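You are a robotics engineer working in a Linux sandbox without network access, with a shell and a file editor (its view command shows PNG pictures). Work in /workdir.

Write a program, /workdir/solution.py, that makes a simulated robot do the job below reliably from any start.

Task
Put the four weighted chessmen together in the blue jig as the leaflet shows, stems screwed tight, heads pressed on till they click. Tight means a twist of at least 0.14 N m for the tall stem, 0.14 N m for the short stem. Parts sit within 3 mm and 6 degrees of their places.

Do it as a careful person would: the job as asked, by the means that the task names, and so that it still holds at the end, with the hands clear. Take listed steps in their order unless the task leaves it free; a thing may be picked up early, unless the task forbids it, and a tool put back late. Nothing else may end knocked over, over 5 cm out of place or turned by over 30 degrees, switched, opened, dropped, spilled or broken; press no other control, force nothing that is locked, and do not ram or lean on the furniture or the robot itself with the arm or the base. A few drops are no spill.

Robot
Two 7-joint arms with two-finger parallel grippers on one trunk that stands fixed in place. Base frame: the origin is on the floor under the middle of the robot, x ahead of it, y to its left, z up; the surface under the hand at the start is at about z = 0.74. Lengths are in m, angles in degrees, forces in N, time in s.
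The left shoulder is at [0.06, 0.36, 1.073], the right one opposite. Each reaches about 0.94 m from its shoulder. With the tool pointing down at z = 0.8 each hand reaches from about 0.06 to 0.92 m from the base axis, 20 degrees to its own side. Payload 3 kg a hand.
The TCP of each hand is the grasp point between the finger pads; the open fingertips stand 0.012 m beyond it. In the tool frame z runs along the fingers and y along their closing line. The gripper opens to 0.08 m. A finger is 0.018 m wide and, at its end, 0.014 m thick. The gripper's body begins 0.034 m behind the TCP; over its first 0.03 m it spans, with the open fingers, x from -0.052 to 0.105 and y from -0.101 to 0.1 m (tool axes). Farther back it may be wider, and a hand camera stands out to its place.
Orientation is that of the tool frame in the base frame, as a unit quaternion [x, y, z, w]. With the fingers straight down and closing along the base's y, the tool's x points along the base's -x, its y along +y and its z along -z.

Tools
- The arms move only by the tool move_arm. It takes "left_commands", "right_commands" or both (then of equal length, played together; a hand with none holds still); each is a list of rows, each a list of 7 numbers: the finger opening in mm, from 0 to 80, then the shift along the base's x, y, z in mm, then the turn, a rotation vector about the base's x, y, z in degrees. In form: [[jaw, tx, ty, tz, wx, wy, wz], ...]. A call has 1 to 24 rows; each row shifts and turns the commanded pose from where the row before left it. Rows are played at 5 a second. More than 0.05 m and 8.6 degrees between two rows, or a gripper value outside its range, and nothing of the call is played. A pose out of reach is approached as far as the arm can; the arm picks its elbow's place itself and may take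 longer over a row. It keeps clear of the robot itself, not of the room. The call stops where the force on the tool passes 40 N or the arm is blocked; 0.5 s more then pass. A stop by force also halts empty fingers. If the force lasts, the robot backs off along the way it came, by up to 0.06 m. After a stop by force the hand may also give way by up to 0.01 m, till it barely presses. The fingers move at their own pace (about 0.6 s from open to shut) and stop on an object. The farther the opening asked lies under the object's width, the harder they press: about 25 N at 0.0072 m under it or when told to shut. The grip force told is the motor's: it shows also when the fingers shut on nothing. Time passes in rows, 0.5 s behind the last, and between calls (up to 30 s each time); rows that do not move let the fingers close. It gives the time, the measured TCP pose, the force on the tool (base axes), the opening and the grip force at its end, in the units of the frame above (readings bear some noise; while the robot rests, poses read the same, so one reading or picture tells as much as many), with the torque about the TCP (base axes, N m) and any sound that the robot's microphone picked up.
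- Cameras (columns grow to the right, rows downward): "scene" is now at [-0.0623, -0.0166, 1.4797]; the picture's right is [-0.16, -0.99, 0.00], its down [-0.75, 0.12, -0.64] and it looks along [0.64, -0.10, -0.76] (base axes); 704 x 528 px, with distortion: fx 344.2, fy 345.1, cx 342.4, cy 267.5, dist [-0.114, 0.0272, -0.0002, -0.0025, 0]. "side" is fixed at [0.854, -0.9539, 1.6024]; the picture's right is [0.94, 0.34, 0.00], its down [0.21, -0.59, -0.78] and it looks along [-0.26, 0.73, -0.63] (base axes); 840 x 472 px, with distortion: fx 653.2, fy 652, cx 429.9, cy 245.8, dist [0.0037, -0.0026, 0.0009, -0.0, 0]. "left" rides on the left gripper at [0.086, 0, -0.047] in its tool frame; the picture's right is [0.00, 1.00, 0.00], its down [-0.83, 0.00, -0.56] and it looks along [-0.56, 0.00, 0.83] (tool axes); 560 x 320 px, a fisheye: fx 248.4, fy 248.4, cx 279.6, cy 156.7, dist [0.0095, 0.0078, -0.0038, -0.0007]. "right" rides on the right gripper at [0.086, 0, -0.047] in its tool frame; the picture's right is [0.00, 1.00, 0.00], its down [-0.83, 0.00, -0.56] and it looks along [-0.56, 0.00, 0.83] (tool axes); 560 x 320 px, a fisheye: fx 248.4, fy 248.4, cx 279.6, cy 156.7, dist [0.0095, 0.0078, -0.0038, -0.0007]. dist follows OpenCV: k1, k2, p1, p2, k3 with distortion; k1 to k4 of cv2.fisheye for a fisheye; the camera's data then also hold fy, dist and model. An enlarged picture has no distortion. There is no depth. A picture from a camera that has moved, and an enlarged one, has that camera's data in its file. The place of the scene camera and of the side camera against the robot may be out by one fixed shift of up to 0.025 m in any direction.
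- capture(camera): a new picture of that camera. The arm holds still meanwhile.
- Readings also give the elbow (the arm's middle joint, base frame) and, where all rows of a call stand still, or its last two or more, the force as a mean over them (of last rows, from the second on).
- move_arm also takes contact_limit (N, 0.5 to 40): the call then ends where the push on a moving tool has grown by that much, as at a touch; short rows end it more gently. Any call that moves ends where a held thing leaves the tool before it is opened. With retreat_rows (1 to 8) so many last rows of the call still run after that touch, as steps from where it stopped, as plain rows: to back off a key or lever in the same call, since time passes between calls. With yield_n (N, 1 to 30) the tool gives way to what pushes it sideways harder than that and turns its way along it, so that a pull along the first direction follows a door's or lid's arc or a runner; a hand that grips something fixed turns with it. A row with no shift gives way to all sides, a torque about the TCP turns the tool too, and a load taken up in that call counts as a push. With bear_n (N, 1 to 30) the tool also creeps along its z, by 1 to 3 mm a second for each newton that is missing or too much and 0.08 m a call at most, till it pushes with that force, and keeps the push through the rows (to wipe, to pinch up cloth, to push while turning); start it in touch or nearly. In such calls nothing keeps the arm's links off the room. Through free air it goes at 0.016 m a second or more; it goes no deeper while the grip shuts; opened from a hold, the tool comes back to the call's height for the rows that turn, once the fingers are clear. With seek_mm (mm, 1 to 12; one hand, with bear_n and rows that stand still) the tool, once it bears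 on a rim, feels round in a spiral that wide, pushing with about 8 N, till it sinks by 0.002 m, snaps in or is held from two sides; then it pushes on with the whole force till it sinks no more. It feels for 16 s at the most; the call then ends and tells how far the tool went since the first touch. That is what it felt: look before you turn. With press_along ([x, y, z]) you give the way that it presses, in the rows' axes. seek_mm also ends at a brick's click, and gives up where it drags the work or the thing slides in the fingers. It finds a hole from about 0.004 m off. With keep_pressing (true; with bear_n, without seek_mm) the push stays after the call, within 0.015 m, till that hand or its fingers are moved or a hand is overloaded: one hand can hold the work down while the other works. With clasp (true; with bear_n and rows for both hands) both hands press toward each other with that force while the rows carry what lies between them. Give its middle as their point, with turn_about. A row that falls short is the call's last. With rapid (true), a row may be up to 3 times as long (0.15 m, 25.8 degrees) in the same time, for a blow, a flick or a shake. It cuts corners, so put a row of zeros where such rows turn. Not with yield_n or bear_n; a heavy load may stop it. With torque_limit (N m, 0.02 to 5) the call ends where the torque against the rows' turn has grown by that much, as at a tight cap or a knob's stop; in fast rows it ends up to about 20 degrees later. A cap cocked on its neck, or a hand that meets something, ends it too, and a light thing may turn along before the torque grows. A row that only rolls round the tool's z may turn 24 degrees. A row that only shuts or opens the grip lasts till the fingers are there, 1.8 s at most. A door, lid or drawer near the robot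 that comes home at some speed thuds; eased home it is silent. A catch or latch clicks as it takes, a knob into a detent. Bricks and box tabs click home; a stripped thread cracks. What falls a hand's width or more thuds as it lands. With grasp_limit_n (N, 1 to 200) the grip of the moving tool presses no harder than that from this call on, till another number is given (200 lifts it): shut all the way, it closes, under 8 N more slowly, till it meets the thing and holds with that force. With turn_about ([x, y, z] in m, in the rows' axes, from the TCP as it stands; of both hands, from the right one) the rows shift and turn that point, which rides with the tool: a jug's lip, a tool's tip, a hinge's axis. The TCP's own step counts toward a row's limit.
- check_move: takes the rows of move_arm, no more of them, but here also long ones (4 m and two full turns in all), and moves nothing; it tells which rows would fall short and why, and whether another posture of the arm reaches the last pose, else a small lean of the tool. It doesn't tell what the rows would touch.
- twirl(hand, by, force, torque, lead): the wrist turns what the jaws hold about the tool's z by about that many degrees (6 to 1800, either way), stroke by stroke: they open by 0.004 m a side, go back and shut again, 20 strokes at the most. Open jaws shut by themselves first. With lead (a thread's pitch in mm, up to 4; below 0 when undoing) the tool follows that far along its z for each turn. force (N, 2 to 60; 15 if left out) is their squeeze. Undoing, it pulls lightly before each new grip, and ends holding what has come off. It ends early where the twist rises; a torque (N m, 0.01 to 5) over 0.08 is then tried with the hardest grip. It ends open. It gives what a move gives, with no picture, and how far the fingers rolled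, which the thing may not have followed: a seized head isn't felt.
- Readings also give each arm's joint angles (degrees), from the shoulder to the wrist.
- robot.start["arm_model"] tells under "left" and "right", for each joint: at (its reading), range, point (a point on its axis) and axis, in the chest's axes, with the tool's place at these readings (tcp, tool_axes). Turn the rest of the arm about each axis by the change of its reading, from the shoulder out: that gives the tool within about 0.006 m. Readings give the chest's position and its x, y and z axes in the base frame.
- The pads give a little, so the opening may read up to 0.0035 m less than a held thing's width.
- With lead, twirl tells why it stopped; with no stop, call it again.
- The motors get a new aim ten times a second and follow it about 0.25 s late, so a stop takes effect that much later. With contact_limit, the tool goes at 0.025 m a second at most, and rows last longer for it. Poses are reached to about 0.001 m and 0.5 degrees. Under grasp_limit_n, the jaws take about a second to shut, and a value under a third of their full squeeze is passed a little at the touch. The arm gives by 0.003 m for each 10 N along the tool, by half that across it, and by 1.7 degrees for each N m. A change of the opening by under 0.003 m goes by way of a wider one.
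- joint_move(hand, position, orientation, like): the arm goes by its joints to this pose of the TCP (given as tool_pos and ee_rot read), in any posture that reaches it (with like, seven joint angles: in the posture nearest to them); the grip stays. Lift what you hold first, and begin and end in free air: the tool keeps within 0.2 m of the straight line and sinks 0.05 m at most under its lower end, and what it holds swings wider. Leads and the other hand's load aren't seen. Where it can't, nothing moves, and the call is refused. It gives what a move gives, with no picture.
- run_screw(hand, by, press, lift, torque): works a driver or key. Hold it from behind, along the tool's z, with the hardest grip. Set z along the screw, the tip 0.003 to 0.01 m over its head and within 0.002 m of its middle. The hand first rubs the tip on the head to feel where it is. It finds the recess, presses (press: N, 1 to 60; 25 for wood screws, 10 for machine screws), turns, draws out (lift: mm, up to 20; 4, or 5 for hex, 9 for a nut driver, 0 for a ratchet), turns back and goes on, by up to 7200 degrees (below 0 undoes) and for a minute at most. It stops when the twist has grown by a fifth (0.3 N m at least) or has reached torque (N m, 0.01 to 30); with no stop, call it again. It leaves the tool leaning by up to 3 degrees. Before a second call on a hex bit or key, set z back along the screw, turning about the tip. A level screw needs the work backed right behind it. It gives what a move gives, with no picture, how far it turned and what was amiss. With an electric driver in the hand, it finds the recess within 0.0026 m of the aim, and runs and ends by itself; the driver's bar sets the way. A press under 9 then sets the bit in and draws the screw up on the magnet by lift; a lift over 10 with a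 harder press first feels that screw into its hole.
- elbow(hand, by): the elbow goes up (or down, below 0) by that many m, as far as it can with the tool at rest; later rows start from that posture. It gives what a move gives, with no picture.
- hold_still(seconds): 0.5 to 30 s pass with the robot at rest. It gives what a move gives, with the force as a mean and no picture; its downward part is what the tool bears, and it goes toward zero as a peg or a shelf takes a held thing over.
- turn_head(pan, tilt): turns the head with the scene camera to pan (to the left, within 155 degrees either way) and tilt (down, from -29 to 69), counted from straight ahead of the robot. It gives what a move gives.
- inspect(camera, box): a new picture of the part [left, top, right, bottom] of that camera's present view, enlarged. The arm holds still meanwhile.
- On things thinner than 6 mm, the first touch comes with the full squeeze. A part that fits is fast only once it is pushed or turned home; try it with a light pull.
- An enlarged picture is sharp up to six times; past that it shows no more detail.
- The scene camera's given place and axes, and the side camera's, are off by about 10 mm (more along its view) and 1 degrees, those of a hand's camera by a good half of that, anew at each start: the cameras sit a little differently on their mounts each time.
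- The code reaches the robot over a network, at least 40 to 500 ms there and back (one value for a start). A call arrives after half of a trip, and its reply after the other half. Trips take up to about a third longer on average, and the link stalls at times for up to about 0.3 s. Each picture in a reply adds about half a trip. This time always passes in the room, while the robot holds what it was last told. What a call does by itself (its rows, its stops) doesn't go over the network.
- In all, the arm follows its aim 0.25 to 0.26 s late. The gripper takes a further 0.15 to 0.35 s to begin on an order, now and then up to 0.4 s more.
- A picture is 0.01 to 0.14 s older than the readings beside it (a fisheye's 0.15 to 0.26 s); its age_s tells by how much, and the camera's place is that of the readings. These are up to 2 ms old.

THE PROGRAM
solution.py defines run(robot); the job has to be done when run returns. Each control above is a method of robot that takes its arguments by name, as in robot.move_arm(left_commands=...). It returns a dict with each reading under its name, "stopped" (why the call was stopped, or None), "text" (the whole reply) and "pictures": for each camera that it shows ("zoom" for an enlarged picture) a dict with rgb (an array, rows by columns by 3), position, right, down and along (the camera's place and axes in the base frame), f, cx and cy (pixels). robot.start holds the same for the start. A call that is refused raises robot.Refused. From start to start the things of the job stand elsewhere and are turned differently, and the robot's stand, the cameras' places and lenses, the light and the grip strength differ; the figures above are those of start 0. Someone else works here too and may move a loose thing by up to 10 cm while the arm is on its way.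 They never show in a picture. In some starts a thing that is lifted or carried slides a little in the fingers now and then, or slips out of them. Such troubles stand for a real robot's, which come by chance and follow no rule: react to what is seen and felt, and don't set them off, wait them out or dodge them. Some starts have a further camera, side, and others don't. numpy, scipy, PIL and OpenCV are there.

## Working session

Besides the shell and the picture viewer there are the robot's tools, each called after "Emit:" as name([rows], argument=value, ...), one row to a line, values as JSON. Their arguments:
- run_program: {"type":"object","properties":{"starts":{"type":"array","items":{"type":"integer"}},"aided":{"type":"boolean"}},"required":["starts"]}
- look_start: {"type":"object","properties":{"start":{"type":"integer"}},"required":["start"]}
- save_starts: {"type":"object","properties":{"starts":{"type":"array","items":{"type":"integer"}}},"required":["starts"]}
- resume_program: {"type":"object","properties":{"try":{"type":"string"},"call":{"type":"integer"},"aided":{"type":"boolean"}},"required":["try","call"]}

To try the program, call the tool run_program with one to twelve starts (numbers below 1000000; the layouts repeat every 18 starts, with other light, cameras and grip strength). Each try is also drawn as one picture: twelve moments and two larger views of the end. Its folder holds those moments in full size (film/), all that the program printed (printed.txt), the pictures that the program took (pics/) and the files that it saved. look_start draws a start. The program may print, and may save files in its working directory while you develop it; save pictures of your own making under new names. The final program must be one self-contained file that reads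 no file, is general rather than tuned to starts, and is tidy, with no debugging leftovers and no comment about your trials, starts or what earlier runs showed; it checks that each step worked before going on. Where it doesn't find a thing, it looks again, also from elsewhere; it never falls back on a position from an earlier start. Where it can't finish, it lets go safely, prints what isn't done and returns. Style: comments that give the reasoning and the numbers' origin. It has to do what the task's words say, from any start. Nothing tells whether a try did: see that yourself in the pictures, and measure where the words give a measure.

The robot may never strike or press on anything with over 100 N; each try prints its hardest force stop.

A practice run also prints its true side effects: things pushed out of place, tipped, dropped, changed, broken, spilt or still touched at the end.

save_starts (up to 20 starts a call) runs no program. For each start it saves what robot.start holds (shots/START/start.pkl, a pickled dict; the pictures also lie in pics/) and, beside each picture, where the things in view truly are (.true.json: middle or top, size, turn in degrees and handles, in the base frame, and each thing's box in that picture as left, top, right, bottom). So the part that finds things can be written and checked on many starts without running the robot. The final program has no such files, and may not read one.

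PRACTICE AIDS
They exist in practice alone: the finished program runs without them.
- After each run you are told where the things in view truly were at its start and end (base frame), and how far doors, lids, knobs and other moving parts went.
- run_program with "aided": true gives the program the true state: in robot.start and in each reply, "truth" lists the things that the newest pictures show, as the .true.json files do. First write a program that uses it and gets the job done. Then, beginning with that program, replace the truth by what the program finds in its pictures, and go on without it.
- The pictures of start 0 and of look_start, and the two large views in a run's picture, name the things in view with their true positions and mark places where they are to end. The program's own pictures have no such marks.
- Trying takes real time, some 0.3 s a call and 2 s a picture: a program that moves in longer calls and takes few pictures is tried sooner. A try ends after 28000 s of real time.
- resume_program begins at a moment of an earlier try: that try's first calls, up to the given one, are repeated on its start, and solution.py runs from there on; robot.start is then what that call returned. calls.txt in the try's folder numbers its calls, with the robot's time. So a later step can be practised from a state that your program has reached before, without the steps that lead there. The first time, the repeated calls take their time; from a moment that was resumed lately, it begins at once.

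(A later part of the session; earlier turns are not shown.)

```bash
cd /workdir/dev; cat src/50_job.py
```

```text
# ---------------------------------------------------------------------------------------------------------
# Looking round and handling parts

TABLE_HEIGHT = 740.0  # as the task gives it; the calibration refines it


class Handler:
    """Finds the parts, takes them and puts them down."""

    def __init__(self, robot):
        self.robot, self.cameras, self.table = robot, Cameras(robot), None
        self.hands = [Hand(robot, side, self.cameras) for side in ('left', 'right')]
        self.close_views, self.surveys = [], 0
        self.in_doubt = True  # whether the loose parts need a new survey

    def use(self, hand):
        """Only one hand is over the table at a time."""
        for other in self.hands:
            if other is not hand:
                other.park()

    def nearer_hand(self, spot):
        return min(self.hands, key=lambda hand: length(spot - hand.shoulder))

    def look_from_head(self):
        """The jig's rough place and a picture of the whole table."""
        self.use(None)
        for pan, tilt in ((0, 42), (20, 48), (-20, 48)):
            self.robot.turn_head(pan=pan, tilt=tilt)
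            self.robot.hold_still(seconds=0.5)
            overview = self.cameras.capture('scene')
            jig = self.table.jig if self.table else spot_jig(overview, TABLE_HEIGHT)
            if jig:
                return jig, overview
        raise Trouble('the blue jig is not in sight')

    def look_from(self, hand, poses):
        """Pictures from poses that are all well above the parts."""
        self.use(hand)
        views = []
        for pose in poses:
            if hand.posture(pose) is not None:
                hand.parked = False
                hand.follow(np.linspace(hand.pose, hand.unwound(pose), 6)[1:])
                views.append(hand.look())
        return views

    def sweep_poses(self, hand):
        """Five views that cover the hand's half of the table from 300 above it; each survey turns them anew."""
        side, yaw = np.sign(hand.shoulder[1]), (0, 30, -30)[self.surveys % 3]
        return [np.array([x, side * y, 1050, yaw, lean]) for x, y, lean in
                ((640, 130, -15), (660, 260, 10), (680, 380, -5), (420, 400, -10), (420, 130, -10))]

    def calibration_poses(self, hand, jig):
        """Views of the jig with the wrist turned all ways, from about as near as the parts will be looked at."""
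        target = jig.place([math.copysign(45, hand.shoulder[1]), 0, JIG.height])
        middle, heading = hand.middle_yaw(target), bearing(target - hand.shoulder)
        level = [hand.viewpoint(target, middle + spin, 0, 190 + 50 * (i % 2))
                 for i, spin in enumerate(np.linspace(-130, 130, 7) * hand.roll_sign)]
        return [hand.viewpoint(target, heading, -25, 260)] + level + [hand.viewpoint(target, heading, 15, 290)]

    def survey(self, known=()):
        """Finds all loose parts anew; the first time also the jig, the furniture and the cameras' true places."""
        jig, overview = self.look_from_head()
        views = [self.cameras.enlarge(overview, block((x, x + 340), (y, y + 300), (TABLE_HEIGHT, TABLE_HEIGHT + 40)))
                 for x in (300, 620) for y in (-600, -300, 0, 300)]
        of_jig = []
        for hand in self.hands:
            views += self.look_from(hand, self.sweep_poses(hand))
            if not self.table:
                of_jig += self.look_from(hand, self.calibration_poses(hand, jig))
        self.surveys += 1
        if not self.table:
            jig = calibrate(jig, views + of_jig, self.cameras.mounts)
            note('jig', jig.at, jig.yaw, jig.score, self.cameras.mounts)  # DEV
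            if jig.score < 0.5:
                raise Trouble('the cameras do not agree on the jig')
            for view in [overview] + views:
                view.correct(self.cameras.mounts[view.camera])
            self.table = Table(jig)
            self.table.map_furniture(views, overview)
        self.table.loose, views, self.close_views = list(known), views + self.close_views, []
        self.table.take_stock(views)
        for spin, least in ((0, 0.5), (70, 0.42), (-70, 0.35)):
            dev_stock(self)  # DEV
            if not self.table.unknown:
                break
            for patch in self.table.unknown[:6]:
                views += self.look_closer(np.r_[patch.mean(0), self.table.level + 15], spin)
            self.table.take_stock(views, least)
        self.in_doubt = False

    def look_closer(self, spot, spin):
        """A near view of a spot, from the side that is turned by `spin` from the nearer arm's own."""
        hand = self.nearer_hand(spot)
        for lean, distance in ((0, 200), (15, 240), (25, 320), (-15, 240)):
            pose = hand.viewpoint(spot, bearing(spot - hand.shoulder) + spin, lean, distance)
            if hand.posture(pose) is not None:
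                self.use(hand)
                with contextlib.suppress(NoWay):
                    hand.travel(Room(self.table), pose)
                    return [self.cameras.enlarge(hand.look(), spot + block((-55, 55), (-55, 55), (-15, 40)))]
        return []

    def check_unmoved(self, view, busy_with=None):
        for part in self.table.loose:
            if part is not busy_with and has_gone(part, view):
                raise Trouble(f'the {part} is no longer where it was')

    def look_at(self, thing, grip):
        """Looks at a thing from 75 back along the tool from the pose that grips it, clear of the fingers."""
        hand, pose = grip.hand, grip.pose
        self.use(hand)
        hand.jaw = grip.opening
        hand.travel(Room(self.table), np.r_[pose[:3] - 75 * tool_axes(*pose[3:])[:, 2], pose[3:]])
        return hand.look(thing)

    def locate(self, part, grip):
        """Fits the part in a close picture, right before it is taken."""
        whole, close = self.look_at(part, grip)
        self.close_views = [close]
        self.check_unmoved(whole, part)
        tip = 0.2 if part.tilt < 6 else 5
        spin = 10 if part.kind.period or not is_upright(part) else 0.1
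        if part.tilt < 3:
            part = self.table.grounded(part.moved(axes=about_z(part.yaw)))
        found = fit(part, [close], [4, 4, 0.1 if part.tilt < 3 else 0.5, tip, tip, spin], (6, 3, 1.5, 1),
                    greys=self.table.among_greys(part.centre))
        dev_fit('locate', part, found, close)  # DEV
        if found.score < 0.4 or not tone_fits(found, [close]):
            raise Trouble(f'the {part} is not where it was seen')
        if found.kind.role == 'head' and found.tilt < 3:
            found = read_turn(found, close) or found
        return self.table.grounded(found)

    def close_on(self, part, grip):
        hand = grip.hand
        hand.jaw = grip.opening
        hand.travel(Room(self.table), grip.pose)
        hand.descend(grip.pose)
        self.close_views = []
        hand.set_jaw(0)
        note('gripped', str(part), 'width', grip.width, 'opening', hand.opening)  # DEV
        # The pads give by up to 3.5, and a hexagon taken by its corners may settle on its flats.
        if not min(grip.width, part.kind.grip_width) - 5 < hand.opening < grip.width + 3:
            hand.set_jaw(grip.opening)
            raise Trouble(f'the fingers did not find the {part}')

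    def grasp(self, part, grip):
        self.close_on(part, grip)
        self.table.loose.remove(part)
        hand = grip.hand
        held = part.in_frame(hand.at, hand.axes)
        # Closing, the fingers have pushed the part into their middle.
        hand.held = held.moved(held.at - [0, held.place(UP * part.kind.band)[1], 0])
        hand.grip, hand.shut_to, hand.heard_snap = grip, hand.opening, False

    def look_in_hand(self, hand):
        """Whether the part has moved in the fingers; if so, its pose there is corrected.

        Its weight makes it slide down. A shift toward the camera or a swing is harder to see and needs a far
        better fit to be believed. After a slide of 7 a foot or a weight would have left the pads."""
        expected = hand.part()
        view = hand.look(expected)[1]
        hand.check_grip()
        believed = expected
        score = fit(expected, [view], [0.5, 0.2, 0.5, 0.3, 0.3, 0.3], (1, 1), hand.axes, greys=True).score
        for slack, margin in (([0.05, 0.2, 3, 0.1, 0.1, 0.1], 0.08), ([3, 0.2, 3, 0.1, 5, 0.1], 0.15)):
            fits = [fit(expected.moved(expected.at - UP * slid), [view], slack, (4, 2, 1, 1), hand.axes, greys=True)
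                    for slid in (0, 5)]
            for found in sorted(fits, key=lambda thing: -thing.score):
                if found.score > max(score + margin, 0.5) and length(found.centre - expected.centre) < 7.5:
                    believed, score = found, found.score
        dev_fit('in hand', expected, Thing(believed.kind, believed.tone, believed.at, believed.axes, score), view, hand)  # DEV
        hand.held = believed.in_frame(hand.at, hand.axes)
        return believed is not expected

    def carry(self, hand, target, at_home):
        """Carries the held part to just above the target; returns the pose that puts it there."""
        room = Room(self.table)
        for first_look in (True, False):
            hand.grip.held = hand.held
            # The grip may have come out 2 lower than planned; that is within the hand's margins.
            pose = best_placing(room, hand.grip, target.moved(target.at + 2 * UP), at_home)[1]
            if pose is None:
                raise Trouble(f'there is no room to put the {target} down')
            pose[2] -= 2
            hand.travel(room, pose)
            hand.check_grip()
            if not (first_look and self.look_in_hand(hand)):
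                return pose

    def set_down(self, hand, target):
        pose, opening = self.carry(hand, target, False), hand.grip.opening
        hand.settle(np.r_[pose[:2], hand.at[2], pose[3:]])
        hand.touch_down(hand.at[2] - pose[2] + min(2.5, -Room(self.table).lift_needed(hand, pose, opening, 0)))
        part = hand.part()
        hand.let_go(opening)
        self.table.loose.append(part.moved(part.at - UP * (part.skin[:, 2].min() - self.table.level)))
        hand.go_to_height(hand.at[2] + 30, 10)

    def fetch(self, home):
        """Takes a part for that home, after whatever moves on the table are needed; returns the hand."""
        planner = Planner(self.table, self.hands)
        for _ in range(8):
            alike = [part for part in self.table.loose if part.kind is home.kind and part.tone == home.tone]
            if not alike:
                raise Trouble(f'no {home} is to be seen')
            self.check_unmoved(self.cameras.capture('scene'))
            part, grip, target = planner.next_move(min(alike, key=lambda part: length(part.at - home.at)), home)
            note('move', str(part), part.at, grip.hand.side, grip.pose, 'cost', grip.cost, 'to', target.at, target.tilt)  # DEV
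            found = self.locate(part, grip)
            self.table.loose[self.table.loose.index(part)] = found
            exact = min(grips(Room(self.table, without=[found]), grip.hand, found, grip.pose[4]),
                        key=lambda other: other.cost + 8 * abs(wrap(other.pose[3] - grip.pose[3])), default=None)
            if exact and length(found.centre - part.centre) < 5:
                self.grasp(found, exact)
                if target is home:
                    return grip.hand
                self.set_down(grip.hand, target)
        raise Trouble(f'the {home} could not be brought within reach')

    def put_away(self, hand):
        """Puts the held part down on a free spot or, failing that, lowers it where it is."""
        part, hand.grip.held = hand.part(), hand.held
        move = Planner(self.table, self.hands).to_table(Room(self.table), part, [hand], part.at, taken_by=hand.grip)
        with contextlib.suppress(Trouble):
            if move:
                self.set_down(hand, move[2])
        if hand.holds():
            hand.touch_down(max(1.0, hand.part().skin[:, 2].min() - self.table.level))

    def free_hands(self):
        """Leaves both hands empty, open and above everything."""
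        for hand in self.hands:
            if not hand.parked:
                hand.rest()
                # A head that has clicked on would take the whole chessman along.
                if hand.holds() and not hand.heard_snap:
                    self.put_away(hand)
                hand.let_go(max(hand.jaw or hand.opening + 14, 38))
                hand.go_to_height(max(hand.at[2], 930), 20)


# ---------------------------------------------------------------------------------------------------------
# Putting the chessmen together

# By role: how high above its home a part's underside may first meet what is below it (the pocket's rim, the
# stud's top, the peg's top), and how high it rests before it is fastened (the thread's and the snap's start).
FIRST_MEETS = {'foot': 5, 'weight': 20, 'stem': 12, 'head': 8}
RESTS_AT = {'foot': 0, 'weight': 0, 'stem': 6, 'head': 5.8}
HEIGHT_TOLERANCE = 2.3  # what touch or one picture can tell, and less than the 3 that the task allows

# N m. The task asks for 0.14, and the wrist's torque reads true to about 0.025.
TWIRL_TWIST, PROOF_TWIST, PROVEN_TWIST = 0.17, 0.23, 0.18
PITCH = 2.0  # of the stud's thread, counted in a picture


class Job(Handler):
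    def __init__(self, robot):
        super().__init__(robot)
        self.brought_home = False  # whether the present step's part has been over its place
        self.flaws = []

    def insert(self, hand, home):
        """Lowers the held part into its place, feeling round for it where it lands on an edge."""
        role = home.kind.role

        def spare_height():
            return hand.part().at[2] - home.at[2] - RESTS_AT[role]

        for spiral in (3, 5):
            pose = self.carry(hand, home, True)
            if abs(pose[4]) > 4:
                raise Trouble(f'the {home} has swung in the fingers')
            self.brought_home = True
            hand.descend(pose + [0, 0, FIRST_MEETS[role] + 4, 0, 0], hand.held.at)
            dev_fault(self, 'above', hand, home)  # DEV
            hand.touch_down(spare_height() + 3)
            note('touched at', spare_height(), (hand.part().at - home.at)[:2])  # DEV
            if spare_height() > HEIGHT_TOLERANCE:
                hand.play([np.zeros(6)] * 2, bear_n=6, seek_mm=spiral)
                hand.check_grip()
                note('sought to', spare_height(), (hand.part().at - home.at)[:2])  # DEV
            if spare_height() > HEIGHT_TOLERANCE and not hand.heard_snap:
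                self.look_in_hand(hand)
            if spare_height() < HEIGHT_TOLERANCE or hand.heard_snap:
                return
        raise Trouble(f'the {home} does not go into its place')

    def twirl(self, hand, by, **options):
        hand.read(self.robot.twirl(hand=hand.side, by=by, lead=math.copysign(PITCH, by), **options))
        hand.jaw = hand.opening

    def screw_tight(self, hand, home):
        """Starts the thread under a light push, runs the stem down, and proves the twist by the wrist's reading."""
        hand.held = None
        hand.play([np.r_[0, 0, 0, 0, 0, -12]] * int(np.clip((hand.clockwise_range() - 15) / 12, 1, 10)), bear_n=4)
        for _ in range(3):
            # The 6 of thread take three turns.
            for _ in range(2):
                self.twirl(hand, 720, torque=TWIRL_TWIST)
                if 'twist' in hand.text:
                    break
            if self.twist_by_collar(hand, home) > PROVEN_TWIST:
                return
        raise Trouble(f'the {home} does not come tight')

    def twist_by_collar(self, hand, home):
        """The twist that the stem holds against the fingers on its collar, which is wider than the shaft and
        so slips later. A degree adds about 0.12 N m, once the foot has turned through its play of up to 6."""
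        collar = np.r_[home.at + UP * (home.kind.height - 8), hand.middle_yaw(home.at) + 40, 0]
        hand.set_jaw(38)
        hand.go_to_height(collar[2])
        hand.follow(np.linspace(hand.pose, collar, 3)[1:])
        hand.settle(collar)
        hand.set_jaw(0)
        unloaded = hand.mean_twist()
        for _ in range(12):
            if hand.play([np.r_[0, 0, 0, 0, 0, -1]] + [np.zeros(6)] * 3) or hand.torque[2] - unloaded > PROOF_TWIST:
                break
        twist = hand.mean_twist() - unloaded
        note('twist', twist, unloaded)  # DEV
        hand.set_jaw(38)
        return twist

    def press_on(self, hand, home):
        """Presses the head on until it clicks, harder and feeling round if it doesn't at first."""
        for push in (dict(bear_n=15), dict(bear_n=25, seek_mm=3)):
            hand.play([np.zeros(6)] * 10, **push)
            note('pressed to', hand.part().at[2] - home.at[2], hand.heard_snap)  # DEV
            if hand.heard_snap:
                return
        self.look_in_hand(hand)
        if hand.part().at[2] - home.at[2] > RESTS_AT['head'] - HEIGHT_TOLERANCE:
            raise Trouble(f'the {home} does not click')

    def sightings(self, home):
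        """The part as it is seen on its place, with the picture, from one side after the other."""
        hand = next((hand for hand in self.hands if not hand.parked and length(hand.at[:2] - home.at[:2]) < 20),
                    self.nearer_hand(home.at))
        role, middle = home.kind.role, hand.middle_yaw(home.at)
        yaw = np.clip(hand.pose[3], middle - 120, middle + 120)
        for spin in (0, 90, 180):
            _, view = self.look_at(home, Grip(hand, home, middle + wrap(yaw + spin - middle, 270), 0))
            slack = [0.5, 0.5, 2, 0.3, 0.3, 5 if role == 'foot' else 0.1]
            found = max((fit(home.moved(home.at + UP * height), [view], slack, greys=True)
                         for height in range(0, FIRST_MEETS[role] + 1, 5)), key=lambda thing: thing.score)
            dev_fit('at home', home, found, view)  # DEV
            # What lies below a missing part shares a third of its outline at most.
            if found.score > 0.45 and tone_fits(found, [view]):
                yield hand, found, view

    def take_up_again(self, home):
        """After a trouble, the hand that grips the part if that was left resting on its place, else None."""
        hand, found, _ = next(self.sightings(home) if self.brought_home else iter(()), (None, None, None))
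        self.brought_home = False
        if found and found.at[2] - home.at[2] < RESTS_AT[home.kind.role] + HEIGHT_TOLERANCE:
            for grip in grips(Room(self.table), hand, found, 0)[:1]:
                self.table.loose = [part for part in self.table.loose if not part.overlaps(found)] + [found]
                self.brought_home = True
                self.grasp(found, grip)
                if home.kind.role == 'stem' and found.at[2] - home.at[2] > HEIGHT_TOLERANCE:
                    # In case the thread has started crooked, it is backed off by a turn first.
                    hand.held = None
                    self.twirl(hand, -360)
                    hand.set_jaw(0)
                return hand
        self.survey([found] if found else [])
        return None

    def install(self, name, stage):
        """Puts a part in its place, fastens it, and checks in a picture that it is down."""
        home = self.table.home(name, stage)
        hand = self.take_up_again(home) if self.in_doubt else None
        if hand is None:
            hand = self.fetch(home)
            self.insert(hand, home)
            dev_fault(self, 'inserted', hand, home)  # DEV
        if home.kind.role == 'stem':
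            self.screw_tight(hand, home)
        elif home.kind.role == 'head':
            self.press_on(hand, home)
        hand.let_go(hand.grip.opening)
        hand.go_to_height(hand.at[2] + 30, 10)
        if not any(abs(found.at[2] - home.at[2]) < HEIGHT_TOLERANCE for _, found, _ in self.sightings(home)):
            raise Trouble(f'the {home} is not seen down on its place')
        self.table.seated[name].append(home)
        self.brought_home = False

    def straighten(self, name):
        """Turns a head, which stays free to turn on its peg, till its marks face as in the leaflet."""
        home = self.table.home(name, 3)
        for _ in range(4):
            turned = ((hand, read_turn(found, view)) for hand, found, view in self.sightings(home))
            hand, head = next((seen for seen in turned if seen[1]), (None, None))
            if head is None:
                raise Trouble(f'the turn of the {home} cannot be seen')
            error = wrap(home.yaw - head.yaw, home.kind.period or 360)
            note('turn error', error, DEV['marks'])  # DEV
            if abs(error) < 3:
                return
            grip = Grip(hand, head, hand.middle_yaw(home.at) - error / 2, 0)
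            self.close_on(head, grip)
            hand.follow(np.linspace(hand.pose, hand.pose + [0, 0, 0, error, 0], 3)[1:])
            hand.let_go(grip.opening)
            hand.go_to_height(hand.at[2] + 30, 10)
        raise Trouble(f'the {home} does not stay turned as in the leaflet')

    def persist(self, step, *arguments):
        """Tries a step up to six times."""
        for tries_left in range(5, -1, -1):
            try:
                if tries_left < 5:
                    self.free_hands()
                return step(*arguments)
            except (Trouble, self.robot.Refused) as trouble:
                note('TROUBLE', arguments, trouble)  # DEV
                self.in_doubt = True
                if not tries_left:
                    raise
                print(f'Trying again: {trouble}.')

    def last_look(self):
        """With both hands clear, checks from the head that all four still stand."""
        overview = self.look_from_head()[1]
        for name, (*_, head) in self.table.seated.items():
            view = self.cameras.enlarge(overview, head.centre + block(*[(-45, 45)] * 3))
            found = fit(head, [view], [2, 2, 2, 1, 1, 0.1], greys=True)
            dev_fit('final', head, found, view)  # DEV
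            if found.score < 0.3:
                self.flaws.append(f'the {name} is no longer seen standing in its pocket')

    def work(self):
        """The leaflet's steps in their order: feet, weights, stems, heads."""
        self.persist(self.survey)
        for stage, name in itertools.product(range(4), CHESSMEN):
            self.persist(self.install, name, stage)
            if stage == 3:
                try:
                    self.persist(self.straighten, name)
                except Trouble as trouble:
                    self.flaws.append(str(trouble))
                    self.free_hands()
        self.persist(self.last_look)

    def stand_clear(self):
        with contextlib.suppress(Trouble, self.robot.Refused):
            self.free_hands()
            self.use(None)

    def report(self):
        if not self.table:
            return 'Not done: nothing is put together.'
        undone = [f'the {tone} {kind.name} is not in its place' for kind, tone in self.table.unseated()] + self.flaws
        return f'Not done: {"; ".join(undone)}.' if undone else 'All four chessmen stand finished in the jig.'


def run(robot):
    dev_start(robot)  # DEV
    job = Job(robot)
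    try:
        job.work()
    except (Trouble, robot.Refused) as trouble:
        print(f'Giving up: {trouble}.')
    except Exception:  # DEV
        dev_crash()  # DEV
    finally:
        job.stand_clear()
        print(job.report())
    dev_end()  # DEV
```

```bash
cd /workdir; ls; ls data data/014; cat dev/keep.sh; cat dev/src/10_base.py dev/src/12_dev.py dev/src/30_arm.py dev/src/35_room.py
```

```text
data
dev
pics
runs
shots
solution.py
start0
tools_montage.py
tools_stats.py
tools_stats2.py
data:
012_0
012_1
012_10
012_11
012_12
012_15
012_16
012_17
012_2
012_3
012_6
012_8
013
014
cal012.pkl
tables.pkl

data/014:
1
12
16
17
2
4
5
8
#!/bin/bash
# copies a batch's logs and pictures out of runs/
for d in /workdir/runs/$1_start*; do s=${d##*start}; mkdir -p /workdir/data/$1/$s; cp -r $d/log.txt $d/data.pkl $d/pics $d/printed.txt /workdir/data/$1/$s/ 2>/dev/null; done
import contextlib
import functools
import itertools
import math

import cv2
import numpy as np
from scipy.ndimage import gaussian_filter1d
from scipy.spatial import ConvexHull, cKDTree
from scipy.spatial.transform import Rotation

# Lengths are in mm and angles in degrees throughout; only the robot's own calls use metres.
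UP = np.array([0.0, 0.0, 1.0])


def turn(vector):
    """The matrix of a rotation vector."""
    return cv2.Rodrigues(np.radians(np.asarray(vector, float)))[0]


def turn_between(a, b):
    """The rotation vector, in base axes, that takes orientation a to b."""
    return Rotation.from_matrix(b @ a.T).as_rotvec(degrees=True)


def about_z(angle):
    return turn([0, 0, angle])


def tool_axes(yaw, lean=0.0):
    """Fingers down, closing line level. A positive lean lowers the camera's side of the hand."""
    return about_z(yaw) @ turn([0, -lean, 0]) @ np.diag([-1.0, 1.0, -1.0])


def yaw_of(tool):
    return math.degrees(math.atan2(-tool[0, 1], tool[1, 1]))


def lean_of(up):
    """The tool's lean, from the upward direction in its frame."""
    return math.degrees(math.atan2(-up[0], -up[2]))


def bearing(vector):
    return math.degrees(math.atan2(vector[1], vector[0]))


def wrap(angle, period=360.0):
    return (angle + period / 2) % period - period / 2


def length(vector):
    return float(np.linalg.norm(vector))


def unit(vectors):
    return vectors / (np.linalg.norm(vectors, axis=-1, keepdims=True) + 1e-9)


# DEV-BEGIN
import pickle, traceback, time
np.set_printoptions(suppress=True, precision=1, linewidth=250)
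FAULTS = {}
DEV = dict(log=None, t=0.0, n=0, truth=[], fits=[], pics=[], tables=[], faults=FAULTS)
def note(*a):
    if DEV['log']: print('%6.1f' % DEV['t'], *[round(float(v), 2) if isinstance(v, (float, np.floating)) else v for v in a], file=DEV['log'], flush=True)
def dev_start(robot):
    DEV['log'] = open('log.txt', 'w'); DEV['cpu'] = time.process_time()
def dev_crash():
    note('CRASH', traceback.format_exc()); print('CRASH', traceback.format_exc()[-300:]); return ['crash']
def dev_end():
    note('END cpu', time.process_time() - DEV['cpu'], 'pictures', DEV['n'])
    pickle.dump(dict(fits=DEV['fits'], pics=DEV['pics'], tables=DEV['tables'], mounts=DEV.get('mounts'), jig=DEV.get('jig')), open('data.pkl', 'wb'))
def dev_reply(arm, r):
    DEV['t'] = r.get('time_s', DEV['t'])
    if r.get('truth'): DEV['truth'] = r['truth']
    extra = [l[:150] for l in r.get('text', '').split('\n') if l and not l.startswith(('left_', 'right_', 'time_s', 'chest', 'head pan', 'right joints', 'left joints', 'stops so'))]
    note('  .', arm.side[0], arm.pose, 'F', arm.force, 'Tz', round(float(arm.torque[2]), 2), 'o', round(arm.opening, 1), 'q', arm.joints[[2, 3, 6]].round(), extra or '')
def dev_picture(r, name, camera):
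    DEV['n'] += 1
    DEV['truth'] = r.get('truth', [])
    DEV['pics'].append(dict({k: v for k, v in r['pictures'][name].items() if k != 'rgb'}, camera=camera, t=DEV['t'], truth=DEV['truth']))
def dev_fit(tag, guess, found, view, hand=None):
    T = [t for t in DEV['truth'] if t['name'].replace('steel ', '') == guess.kind.name]
    t = min(T, key=lambda t: length(np.array(t['centre']) * 1000 - guess.centre), default=None)
    mid = lambda th: th.place(UP * th.kind.height / 2)
    true = '' if t is None else ('true-found', np.array(t['centre']) * 1000 - mid(found), 'yaw', round(float(wrap(t['yaw'] - found.yaw, found.kind.period or 360))), 'tilt', t['tilt'])
    d = mid(found) - mid(guess)
    note(tag, str(guess), 'pic', DEV['n'], 'score', found.score, 'moved', d if hand is None else d @ hand.axes, turn_between(guess.axes, found.axes) @ (np.eye(3) if hand is None else hand.axes), *true)
    DEV['fits'].append(dict(tag=tag, kind=guess.kind.name, tone=guess.tone, guess=(guess.at, guess.axes), found=(found.at, found.axes, found.score), n=DEV['n'], eye=view.eye, axes=view.axes, truth=t, tool=None if hand is None else (hand.at, hand.axes)))
def dev_stock(job):
    W = job.table; DEV['mounts'], DEV['jig'] = job.cameras.mounts, (W.jig.at, W.jig.axes)
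    note('stock', len(W.loose), 'weakest', [f'{t} {t.at.round()} {t.tilt:.0f} {t.score:.2f}' for t in W.loose if t.score < 0.62 or t.tilt > 5], 'rack', W.rack and round(W.rack.score, 2), 'missing', [(k.name, t) for k, t in W.missing()], [p.mean(0).round() for p in W.unknown])
    DEV['tables'].append(dict(n=DEV['n'], jig=DEV['jig'], rack=W.rack and (W.rack.at, W.rack.axes), built=W.built_over, furn=W.furniture.astype(np.float32), loose=[(t.kind.name, t.tone, t.at, t.axes) for t in W.loose], seated={k: len(v) for k, v in W.seated.items()}))
def dev_fault(job, where, hand, home):
    todo = DEV['faults'].pop((where, str(home)), None)
    if todo is None: return
    note('FAULT', where, str(home), todo); print('FAULT', where, home, todo)
    if todo != 'raise':
        if any(todo): hand.follow([hand.pose + [*todo, 0, 0]], 10)
        hand.let_go(hand.grip.opening)
    raise Trouble('injected')
# DEV-END


# ---------------------------------------------------------------------------------------------------------
# Moving. The fingers' closing line always stays level, so a pose is five numbers: x, y, z, yaw and lean.

class Trouble(Exception):
    """A step did not go as planned; the job looks again and tries anew."""


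class NoWay(Trouble):
    """The arm cannot get to a pose; nothing has moved."""


class Arm:
    """One arm's kinematics, readings and plain moves."""

    def __init__(self, robot, side):
        self.robot, self.side, self.jaw, self.heard_snap = robot, side, 80.0, False
        start = robot.start
        model = start['arm_model'][side]
        chest, origin = np.array(start['chest axes']).T, np.array(start['chest position']) * 1000
        self.zero, self.limits = np.array(model['at']), np.array(model['range'])
        self.pivots = np.array(model['point']) * 1000 @ chest.T + origin
        self.hinges = np.array(model['axis']) @ chest.T
        self.tip = chest @ model['tcp'] * 1000 + origin, chest @ np.array(model['tool_axes']).T
        self.shoulder = self.pivots[0]
        # The arms are mirror images: the last joint counts the yaw one way on the left, the other on the right.
        self.roll_sign = -np.sign(self.hinges[6] @ self.tip[1][:, 2])
        self.read(start)

    def forward(self, joints):
        """TCP, tool axes and the Jacobian (per radian) at these joint angles."""
        spin, shift, hinges, pivots = np.eye(3), np.zeros(3), [], []
        for hinge, pivot, angle in zip(self.hinges, self.pivots, joints - self.zero):
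            hinges.append(spin @ hinge)
            pivots.append(spin @ pivot + shift)
            spin = spin @ turn(hinge * angle)
            shift = pivots[-1] - spin @ pivot
        tcp = spin @ self.tip[0] + shift
        return tcp, spin @ self.tip[1], np.hstack([np.cross(hinges, tcp - np.array(pivots)), hinges]).T

    def wrist(self, pose):
        """The wrist's middle: 207 behind the TCP and 88 beside the tool's axis, toward the shoulder."""
        along = tool_axes(*pose[3:])[:, 2]
        behind = pose[:3] - 207 * along
        inward = unit((self.shoulder - behind) * [1, 1, 0])
        return behind + 88 * unit(inward - along * (inward @ along))

    def middle_yaw(self, tcp):
        """The tool's yaw at that place with the last joint in the middle of its range."""
        return bearing(tcp - self.shoulder) + self.roll_sign * self.limits[6].mean()

    def unwound(self, pose):
        """The same pose with the one count of its yaw that lies within the last joint's range."""
        middle = self.middle_yaw(pose[:3])
        return np.r_[pose[:3], middle + wrap(pose[3] - middle), pose[4]]

    def posture(self, pose, bend=46.0, spare_roll=25.0):
        """Joint angles for a pose with the elbow straight up (third joint at zero), or None.

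        The arm is at full stretch with the elbow at 27 degrees; `bend` keeps it short of that. The last
        joint keeps some of its range in hand, since rows let the arm drift out of this posture."""
        if length(self.wrist(pose) - self.shoulder) > 735:
            return None
        heading, axes = bearing(pose[:3] - self.shoulder), tool_axes(*pose[3:])
        joints = np.array([heading * self.hinges[0, 2], 25, 0, 100, 0, 70, wrap(pose[3] - heading) * self.roll_sign])
        free, scale = [0, 1, 3, 4, 5, 6], np.array([300, 300, 300, 1, 1, 1])
        for _ in range(25):
            at, axes_at, jacobian = self.forward(joints)
            error = np.r_[pose[:3] - at, np.radians(turn_between(axes_at, axes))] / scale
            if length(error) < 2e-3:
                break
            j = jacobian[:, free] / scale[:, None]
            step = np.degrees(np.linalg.solve(j.T @ j + 1e-4 * np.eye(6), j.T @ error))
            joints[free] += step * min(1.0, 25 / abs(step).max())
        else:
            return None
        middle = self.limits[6].mean()
        joints[6] = middle + wrap(joints[6] - middle)
        spare = np.minimum(joints - self.limits[:, 0], self.limits[:, 1] - joints)
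        return joints if spare[:6].min() > 8 and spare[6] > spare_roll and joints[3] > bend else None

    def clockwise_range(self):
        """How far the last joint can still turn the tool clockwise, seen from above."""
        return abs(self.limits[6, int(self.roll_sign < 0)] - self.joints[6])

    def read(self, reply):
        def reading(name):
            return np.array(reply[f'{self.side}_{name}'])
        self.stopped, self.text = reply.get('stopped'), reply.get('text', '')
        self.heard_snap |= 'snap' in self.text.partition('heard:')[2].partition('\n')[0]
        self.at, self.axes = reading('tool_pos') * 1000, Rotation.from_quat(reading('ee_rot')).as_matrix()
        self.joints, self.opening = reading('joint angles'), float(reading('opening')) * 1000
        self.force, self.torque = reading('wrist_force'), reading('wrist_torque')
        expected = bearing(self.at - self.shoulder) + self.roll_sign * self.joints[6]
        self.pose = np.r_[self.at, expected + wrap(yaw_of(self.axes) - expected), lean_of(self.axes[2])]
        dev_reply(self, reply)  # DEV

    def play(self, rows, **options):
        """Plays rows of (shift, turn); returns why they were stopped, or None."""
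        for i in range(0, len(rows), 24):
            batch = [[float(v) for v in (self.jaw, *row)] for row in rows[i:i + 24]]
            self.read(self.robot.move_arm(**{f'{self.side}_commands': batch}, **options))
            if self.stopped:
                break
        return self.stopped

    def follow(self, poses, step=40.0, **options):
        """Moves through free air by straight legs; to be stopped there or to fall short is trouble."""
        rows, at, axes = [], self.at, self.axes
        for pose in poses:
            to, to_axes = pose[:3], tool_axes(*pose[3:])
            shift, spin = to - at, turn_between(axes, to_axes)
            count = max(1, math.ceil(length(shift) / step), math.ceil(length(spin) / 8.5))
            rows += [np.r_[shift, spin] / count] * count
            at, axes = to, to_axes
        if self.play(rows, **options):
            raise Trouble(f'the {self.side} hand was stopped: {self.stopped}')
        if length(self.at - at) > 12 or length(turn_between(self.axes, axes)) > 4:
            raise Trouble(f'the {self.side} hand fell short of its pose')

    def go_to_height(self, z, step=40.0, **options):
        self.follow([np.r_[self.at[:2], z, self.pose[3:]]], step, **options)

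    def settle(self, pose, point=np.zeros(3)):
        """Brings a point of the tool to within 0.4 mm of where it is at that pose.

        The joints stick and slip by about 0.6 mm, so each round takes up only 70 % of the error."""
        axes = tool_axes(*pose[3:])
        for _ in range(8):
            spin, shift = turn_between(self.axes, axes), pose[:3] + (axes - self.axes) @ point - self.at
            if length(spin) < 0.6 and length(shift[:2]) < 0.4 and abs(shift[2]) < 1.0:
                return
            spin *= 0.7 * (length(spin) > 0.3)
            if self.play([np.r_[0.7 * (shift - (turn(spin) - np.eye(3)) @ self.axes @ point), spin]]):
                raise Trouble(f'the {self.side} hand was stopped: {self.stopped}')

    def rest(self, seconds=0.5):
        self.read(self.robot.hold_still(seconds=seconds))

    def mean_twist(self):
        """The torque about the upright axis, as the mean of three readings."""
        total = 0.0
        for _ in range(3):
            self.rest()
            total += self.torque[2]
        return total / 3

    def set_jaw(self, opening):
        self.jaw = min(80.0, opening)
        self.play([np.zeros(6)])


@functools.lru_cache
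def hand_boxes(opening):
    """The hand as boxes (low corner, high corner) in the tool frame, measured in pictures of it.

    The fingertips reach 1.5 farther here than they do, and the bulky parts 4, which keeps them off things."""
    half = opening / 2
    finger = np.array([[(-9, half, -8), (9, half + 15, 13)], [(-11, half, -17), (11, half + 21, -8)],
                       [(-11, half, -35), (11, half + 27, -17)]])
    body, plug = [(-31, -102, -110), (31, 102, -31)], [(-52, -17, -82), (0, 17, -40)]
    camera, flange = [(0, -20, -82), (112, 20, -43)], [(-95, -48, -160), (95, 48, -104)]
    return np.vstack([finger, np.sort(finger * [1, -1, 1], axis=1), [body, plug, camera, flange]])


WRIST_BOX = np.array([[(-75, -75, -75), (75, 75, 75)]])


class Room:
    """The tops of everything on the table, for finding how low the hand may go."""

    def __init__(self, table, without=()):
        points = table.obstacles(without)
        points = points[np.argsort(-points[:, 2])]
        self.tops = points[np.unique(np.rint(points[:, :2] / 3), axis=0, return_index=True)[1]]
        self.tree, self.level = cKDTree(self.tops[:, :2]), table.level

    def lift_for(self, origin, axes, boxes, margin):
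        """How far these boxes, widened by the margin, have to rise to be above everything (below 0: may sink)."""
        middle, half = boxes.mean(1), np.ptp(boxes, axis=1) / 2
        lift = self.level - origin[2] - (middle @ axes[2] - half @ abs(axes[2])).min()
        half = half + [margin, margin, 0]
        span = (abs(middle @ axes[:2].T) + half @ abs(axes[:2].T)).max(0)
        near = self.tops[self.tree.query_ball_point(origin[:2], length(span))]
        # As the boxes rise, each point passes through them on a straight line; it's clear once it has left.
        sink = np.where(abs(axes[2]) < 1e-6, 1e-6, axes[2])
        passing, stay = ((near - origin) @ axes - middle[:, None]) / sink, (half / abs(sink))[:, None]
        enter, leave = (passing - stay).max(-1), (passing + stay).min(-1)
        return leave[enter < leave].max(initial=lift)

    def lift_needed(self, arm, pose, opening, margin, held=None):
        axes = tool_axes(*pose[3:])
        lift = max(self.lift_for(pose[:3], axes, hand_boxes(round(opening)), margin),
                   self.lift_for(arm.wrist(pose), np.eye(3), WRIST_BOX, margin))
        if held:
            part = held.from_frame(pose[:3], axes)
            lift = max(lift, self.lift_for(part.at, part.axes, part.kind.box, margin))
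        return lift

    def pose_cost(self, arm, pose, opening):
        """What it costs, counted in mm of travel, to work at this pose; infinite where it can't be done.

        Near neighbours cost most; then come a stretched arm, a lean and a last joint near its end."""
        joints = arm.posture(pose, bend=36)
        if joints is None:
            return math.inf
        cost = (40 * max(0, 48 - joints[3]) + 2 * max(0, 80 - joints[3]) + 6 * abs(pose[4])
                + max(0, abs(joints[6] - arm.limits[6].mean()) - 90))
        for margin, crowding in ((3.5, math.inf), (6, 400), (9, 150), (14, 50)):
            if self.lift_needed(arm, pose, opening, margin) > 0:
                return cost + crowding
        return cost


class Hand(Arm):
    """An arm with its camera, moving among the things on the table."""

    def __init__(self, robot, side, cameras):
        super().__init__(robot, side)
        self.cameras, self.parked = cameras, False
        self.held = None  # the part in the fingers, in the tool's frame
        self.grip, self.shut_to = None, 0.0  # how it was taken, and the opening then

    def part(self):
        return self.held.from_frame(self.at, self.axes)

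    def park(self):
        """Up and out to the side, where the head's camera sees past it; this also resets the arm's posture."""
        if not self.parked:
            pose = np.array([380, math.copysign(480, self.shoulder[1]), 1130, 0, 0])
            # The swing may sink by 50, and the highest thing on the table stands 290 above it.
            inward = self.at[:2] - self.shoulder[:2]
            inward *= min(1.0, 620 / length(inward))
            self.go_to_height(max(self.at[2], 900))
            self.follow([np.r_[self.shoulder[:2] + inward, max(self.at[2], 1000), self.pose[3], 0]])
            self.read(self.robot.joint_move(
                hand=self.side, position=(pose[:3] / 1000).tolist(), like=self.posture(pose).tolist(),
                orientation=Rotation.from_matrix(tool_axes(0)).as_quat().tolist()))
            self.parked = True

    def routes(self, goal):
        """The ways to a pose: straight, bowed to either side, or turning the tool where the arm is at ease."""
        start, goal = self.pose, self.unwound(goal)
        across = np.r_[about_z(90)[:2, :2] @ unit((goal - start)[:2]), 0, 0, 0]
        yield [start, goal]
        for bow in (60, -60, 130, -130) if self.held else ():
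            yield [start, (2 * start + goal) / 3 + bow * across, (start + 2 * goal) / 3 + bow * across, goal]
        at_ease = self.shoulder[:2] + 560 * unit(((start + goal)[:3] / 2 - self.shoulder)[:2])
        middle = np.r_[at_ease, min(start[2], goal[2]), (start[3] + goal[3]) / 2, 0]
        yield [start, np.r_[middle[:3], start[3:]], middle, np.r_[middle[:3], goal[3:]], goal]

    def path_over(self, room, corners):
        """One pose for each row along these corners, each high enough to pass; None if the arm can't follow."""
        stride, margin, gap = (20, 18, 10) if self.held else (36, 28, 22)
        path = np.vstack([np.linspace(a, b, 1 + math.ceil(max(length((b - a)[:3]) / stride, length((b - a)[3:]) / 8)))
                          for a, b in zip(corners, corners[1:])])
        path = path[np.r_[True, abs(np.diff(path, axis=0)).max(1) > 1e-6]]
        opening = self.opening if self.held else max(self.opening, self.jaw)
        lowest = np.array([pose[2] + room.lift_needed(self, pose, opening, margin, self.held) + gap for pose in path])
        # The arm cuts corners, so it climbs a row early and comes down a row late, by 25 a row.
        rows_apart = abs(np.subtract.outer(*[np.arange(len(path))] * 2))
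        lowest = (lowest - 25 * np.maximum(rows_apart - 1, 0)).max(1)
        # A part is carried low, so that it does not fall far if it slips.
        path[:, 2] = lowest if self.held else np.maximum(lowest, path[:, 2])
        path[-1, 2] = max(path[-1, 2], corners[-1][2])
        followed = all(self.posture(pose, bend=33, spare_roll=10) is not None for pose in path[:1:-2])
        return path if followed else None

    def travel(self, room, goal):
        """Goes to the pose, or to as near above it as the things around allow."""
        paths = (path for path in (self.path_over(room, corners) for corners in self.routes(goal)) if path is not None)
        if self.held:
            path = min(paths, key=lambda p: (p[:, 2] - room.level + 30).sum(), default=None)
        else:
            path = next(paths, None)
        if path is None:
            raise NoWay(f'the {self.side} hand has no way to {goal.round()}')
        self.parked = False
        if path[0, 2] > self.at[2] + 2:
            self.go_to_height(path[0, 2], 15 if self.held else 30)
        if len(path) > 1 or path[0, 2] < self.at[2] - 2:
            self.follow(path[min(1, len(path) - 1):], 45)

    def descend(self, pose, point=np.zeros(3)):
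        """Lines up over the pose and sinks to it, ready to stop at a touch."""
        self.settle(np.r_[pose[:2], self.at[2], pose[3:]], point)
        if self.at[2] > pose[2] + 3:
            self.go_to_height(pose[2] + 1.5, 5, contact_limit=6)
        self.settle(pose, point)

    def touch_down(self, depth):
        """Sinks slowly by that much or till the held part bears on something."""
        count = math.ceil(depth / 2)
        self.play([np.r_[0, 0, -depth / count, 0, 0, 0]] * count, contact_limit=4)
        self.check_grip()

    def holds(self):
        return self.held is not None and self.opening > self.shut_to - 5

    def check_grip(self):
        if not self.holds():
            raise Trouble(f'the {self.held} has slipped out of the fingers')

    def let_go(self, opening):
        self.set_jaw(opening)
        self.held = None
        if self.opening < self.jaw - 2:
            self.rest()

    def viewpoint(self, target, yaw, lean, distance):
        """The pose from which the camera looks straight at the target from that far."""
        return np.r_[target - tool_axes(yaw, lean) @ (CAMERA_PLACE + distance * CAMERA_ALONG), yaw, lean]

    def look(self, thing=None):
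        """The camera's whole picture and, for a thing, an enlarged one. Pictures lag, so the arm rests first."""
        self.rest()
        whole = self.cameras.capture(self.side)
        if thing is None:
            return whole
        reach = max(thing.kind.radius, thing.kind.height / 2) + 14
        return whole, self.cameras.enlarge(whole, thing.place(UP * thing.kind.height / 2) + block(*[(-reach, reach)] * 3) / 1.3)
```

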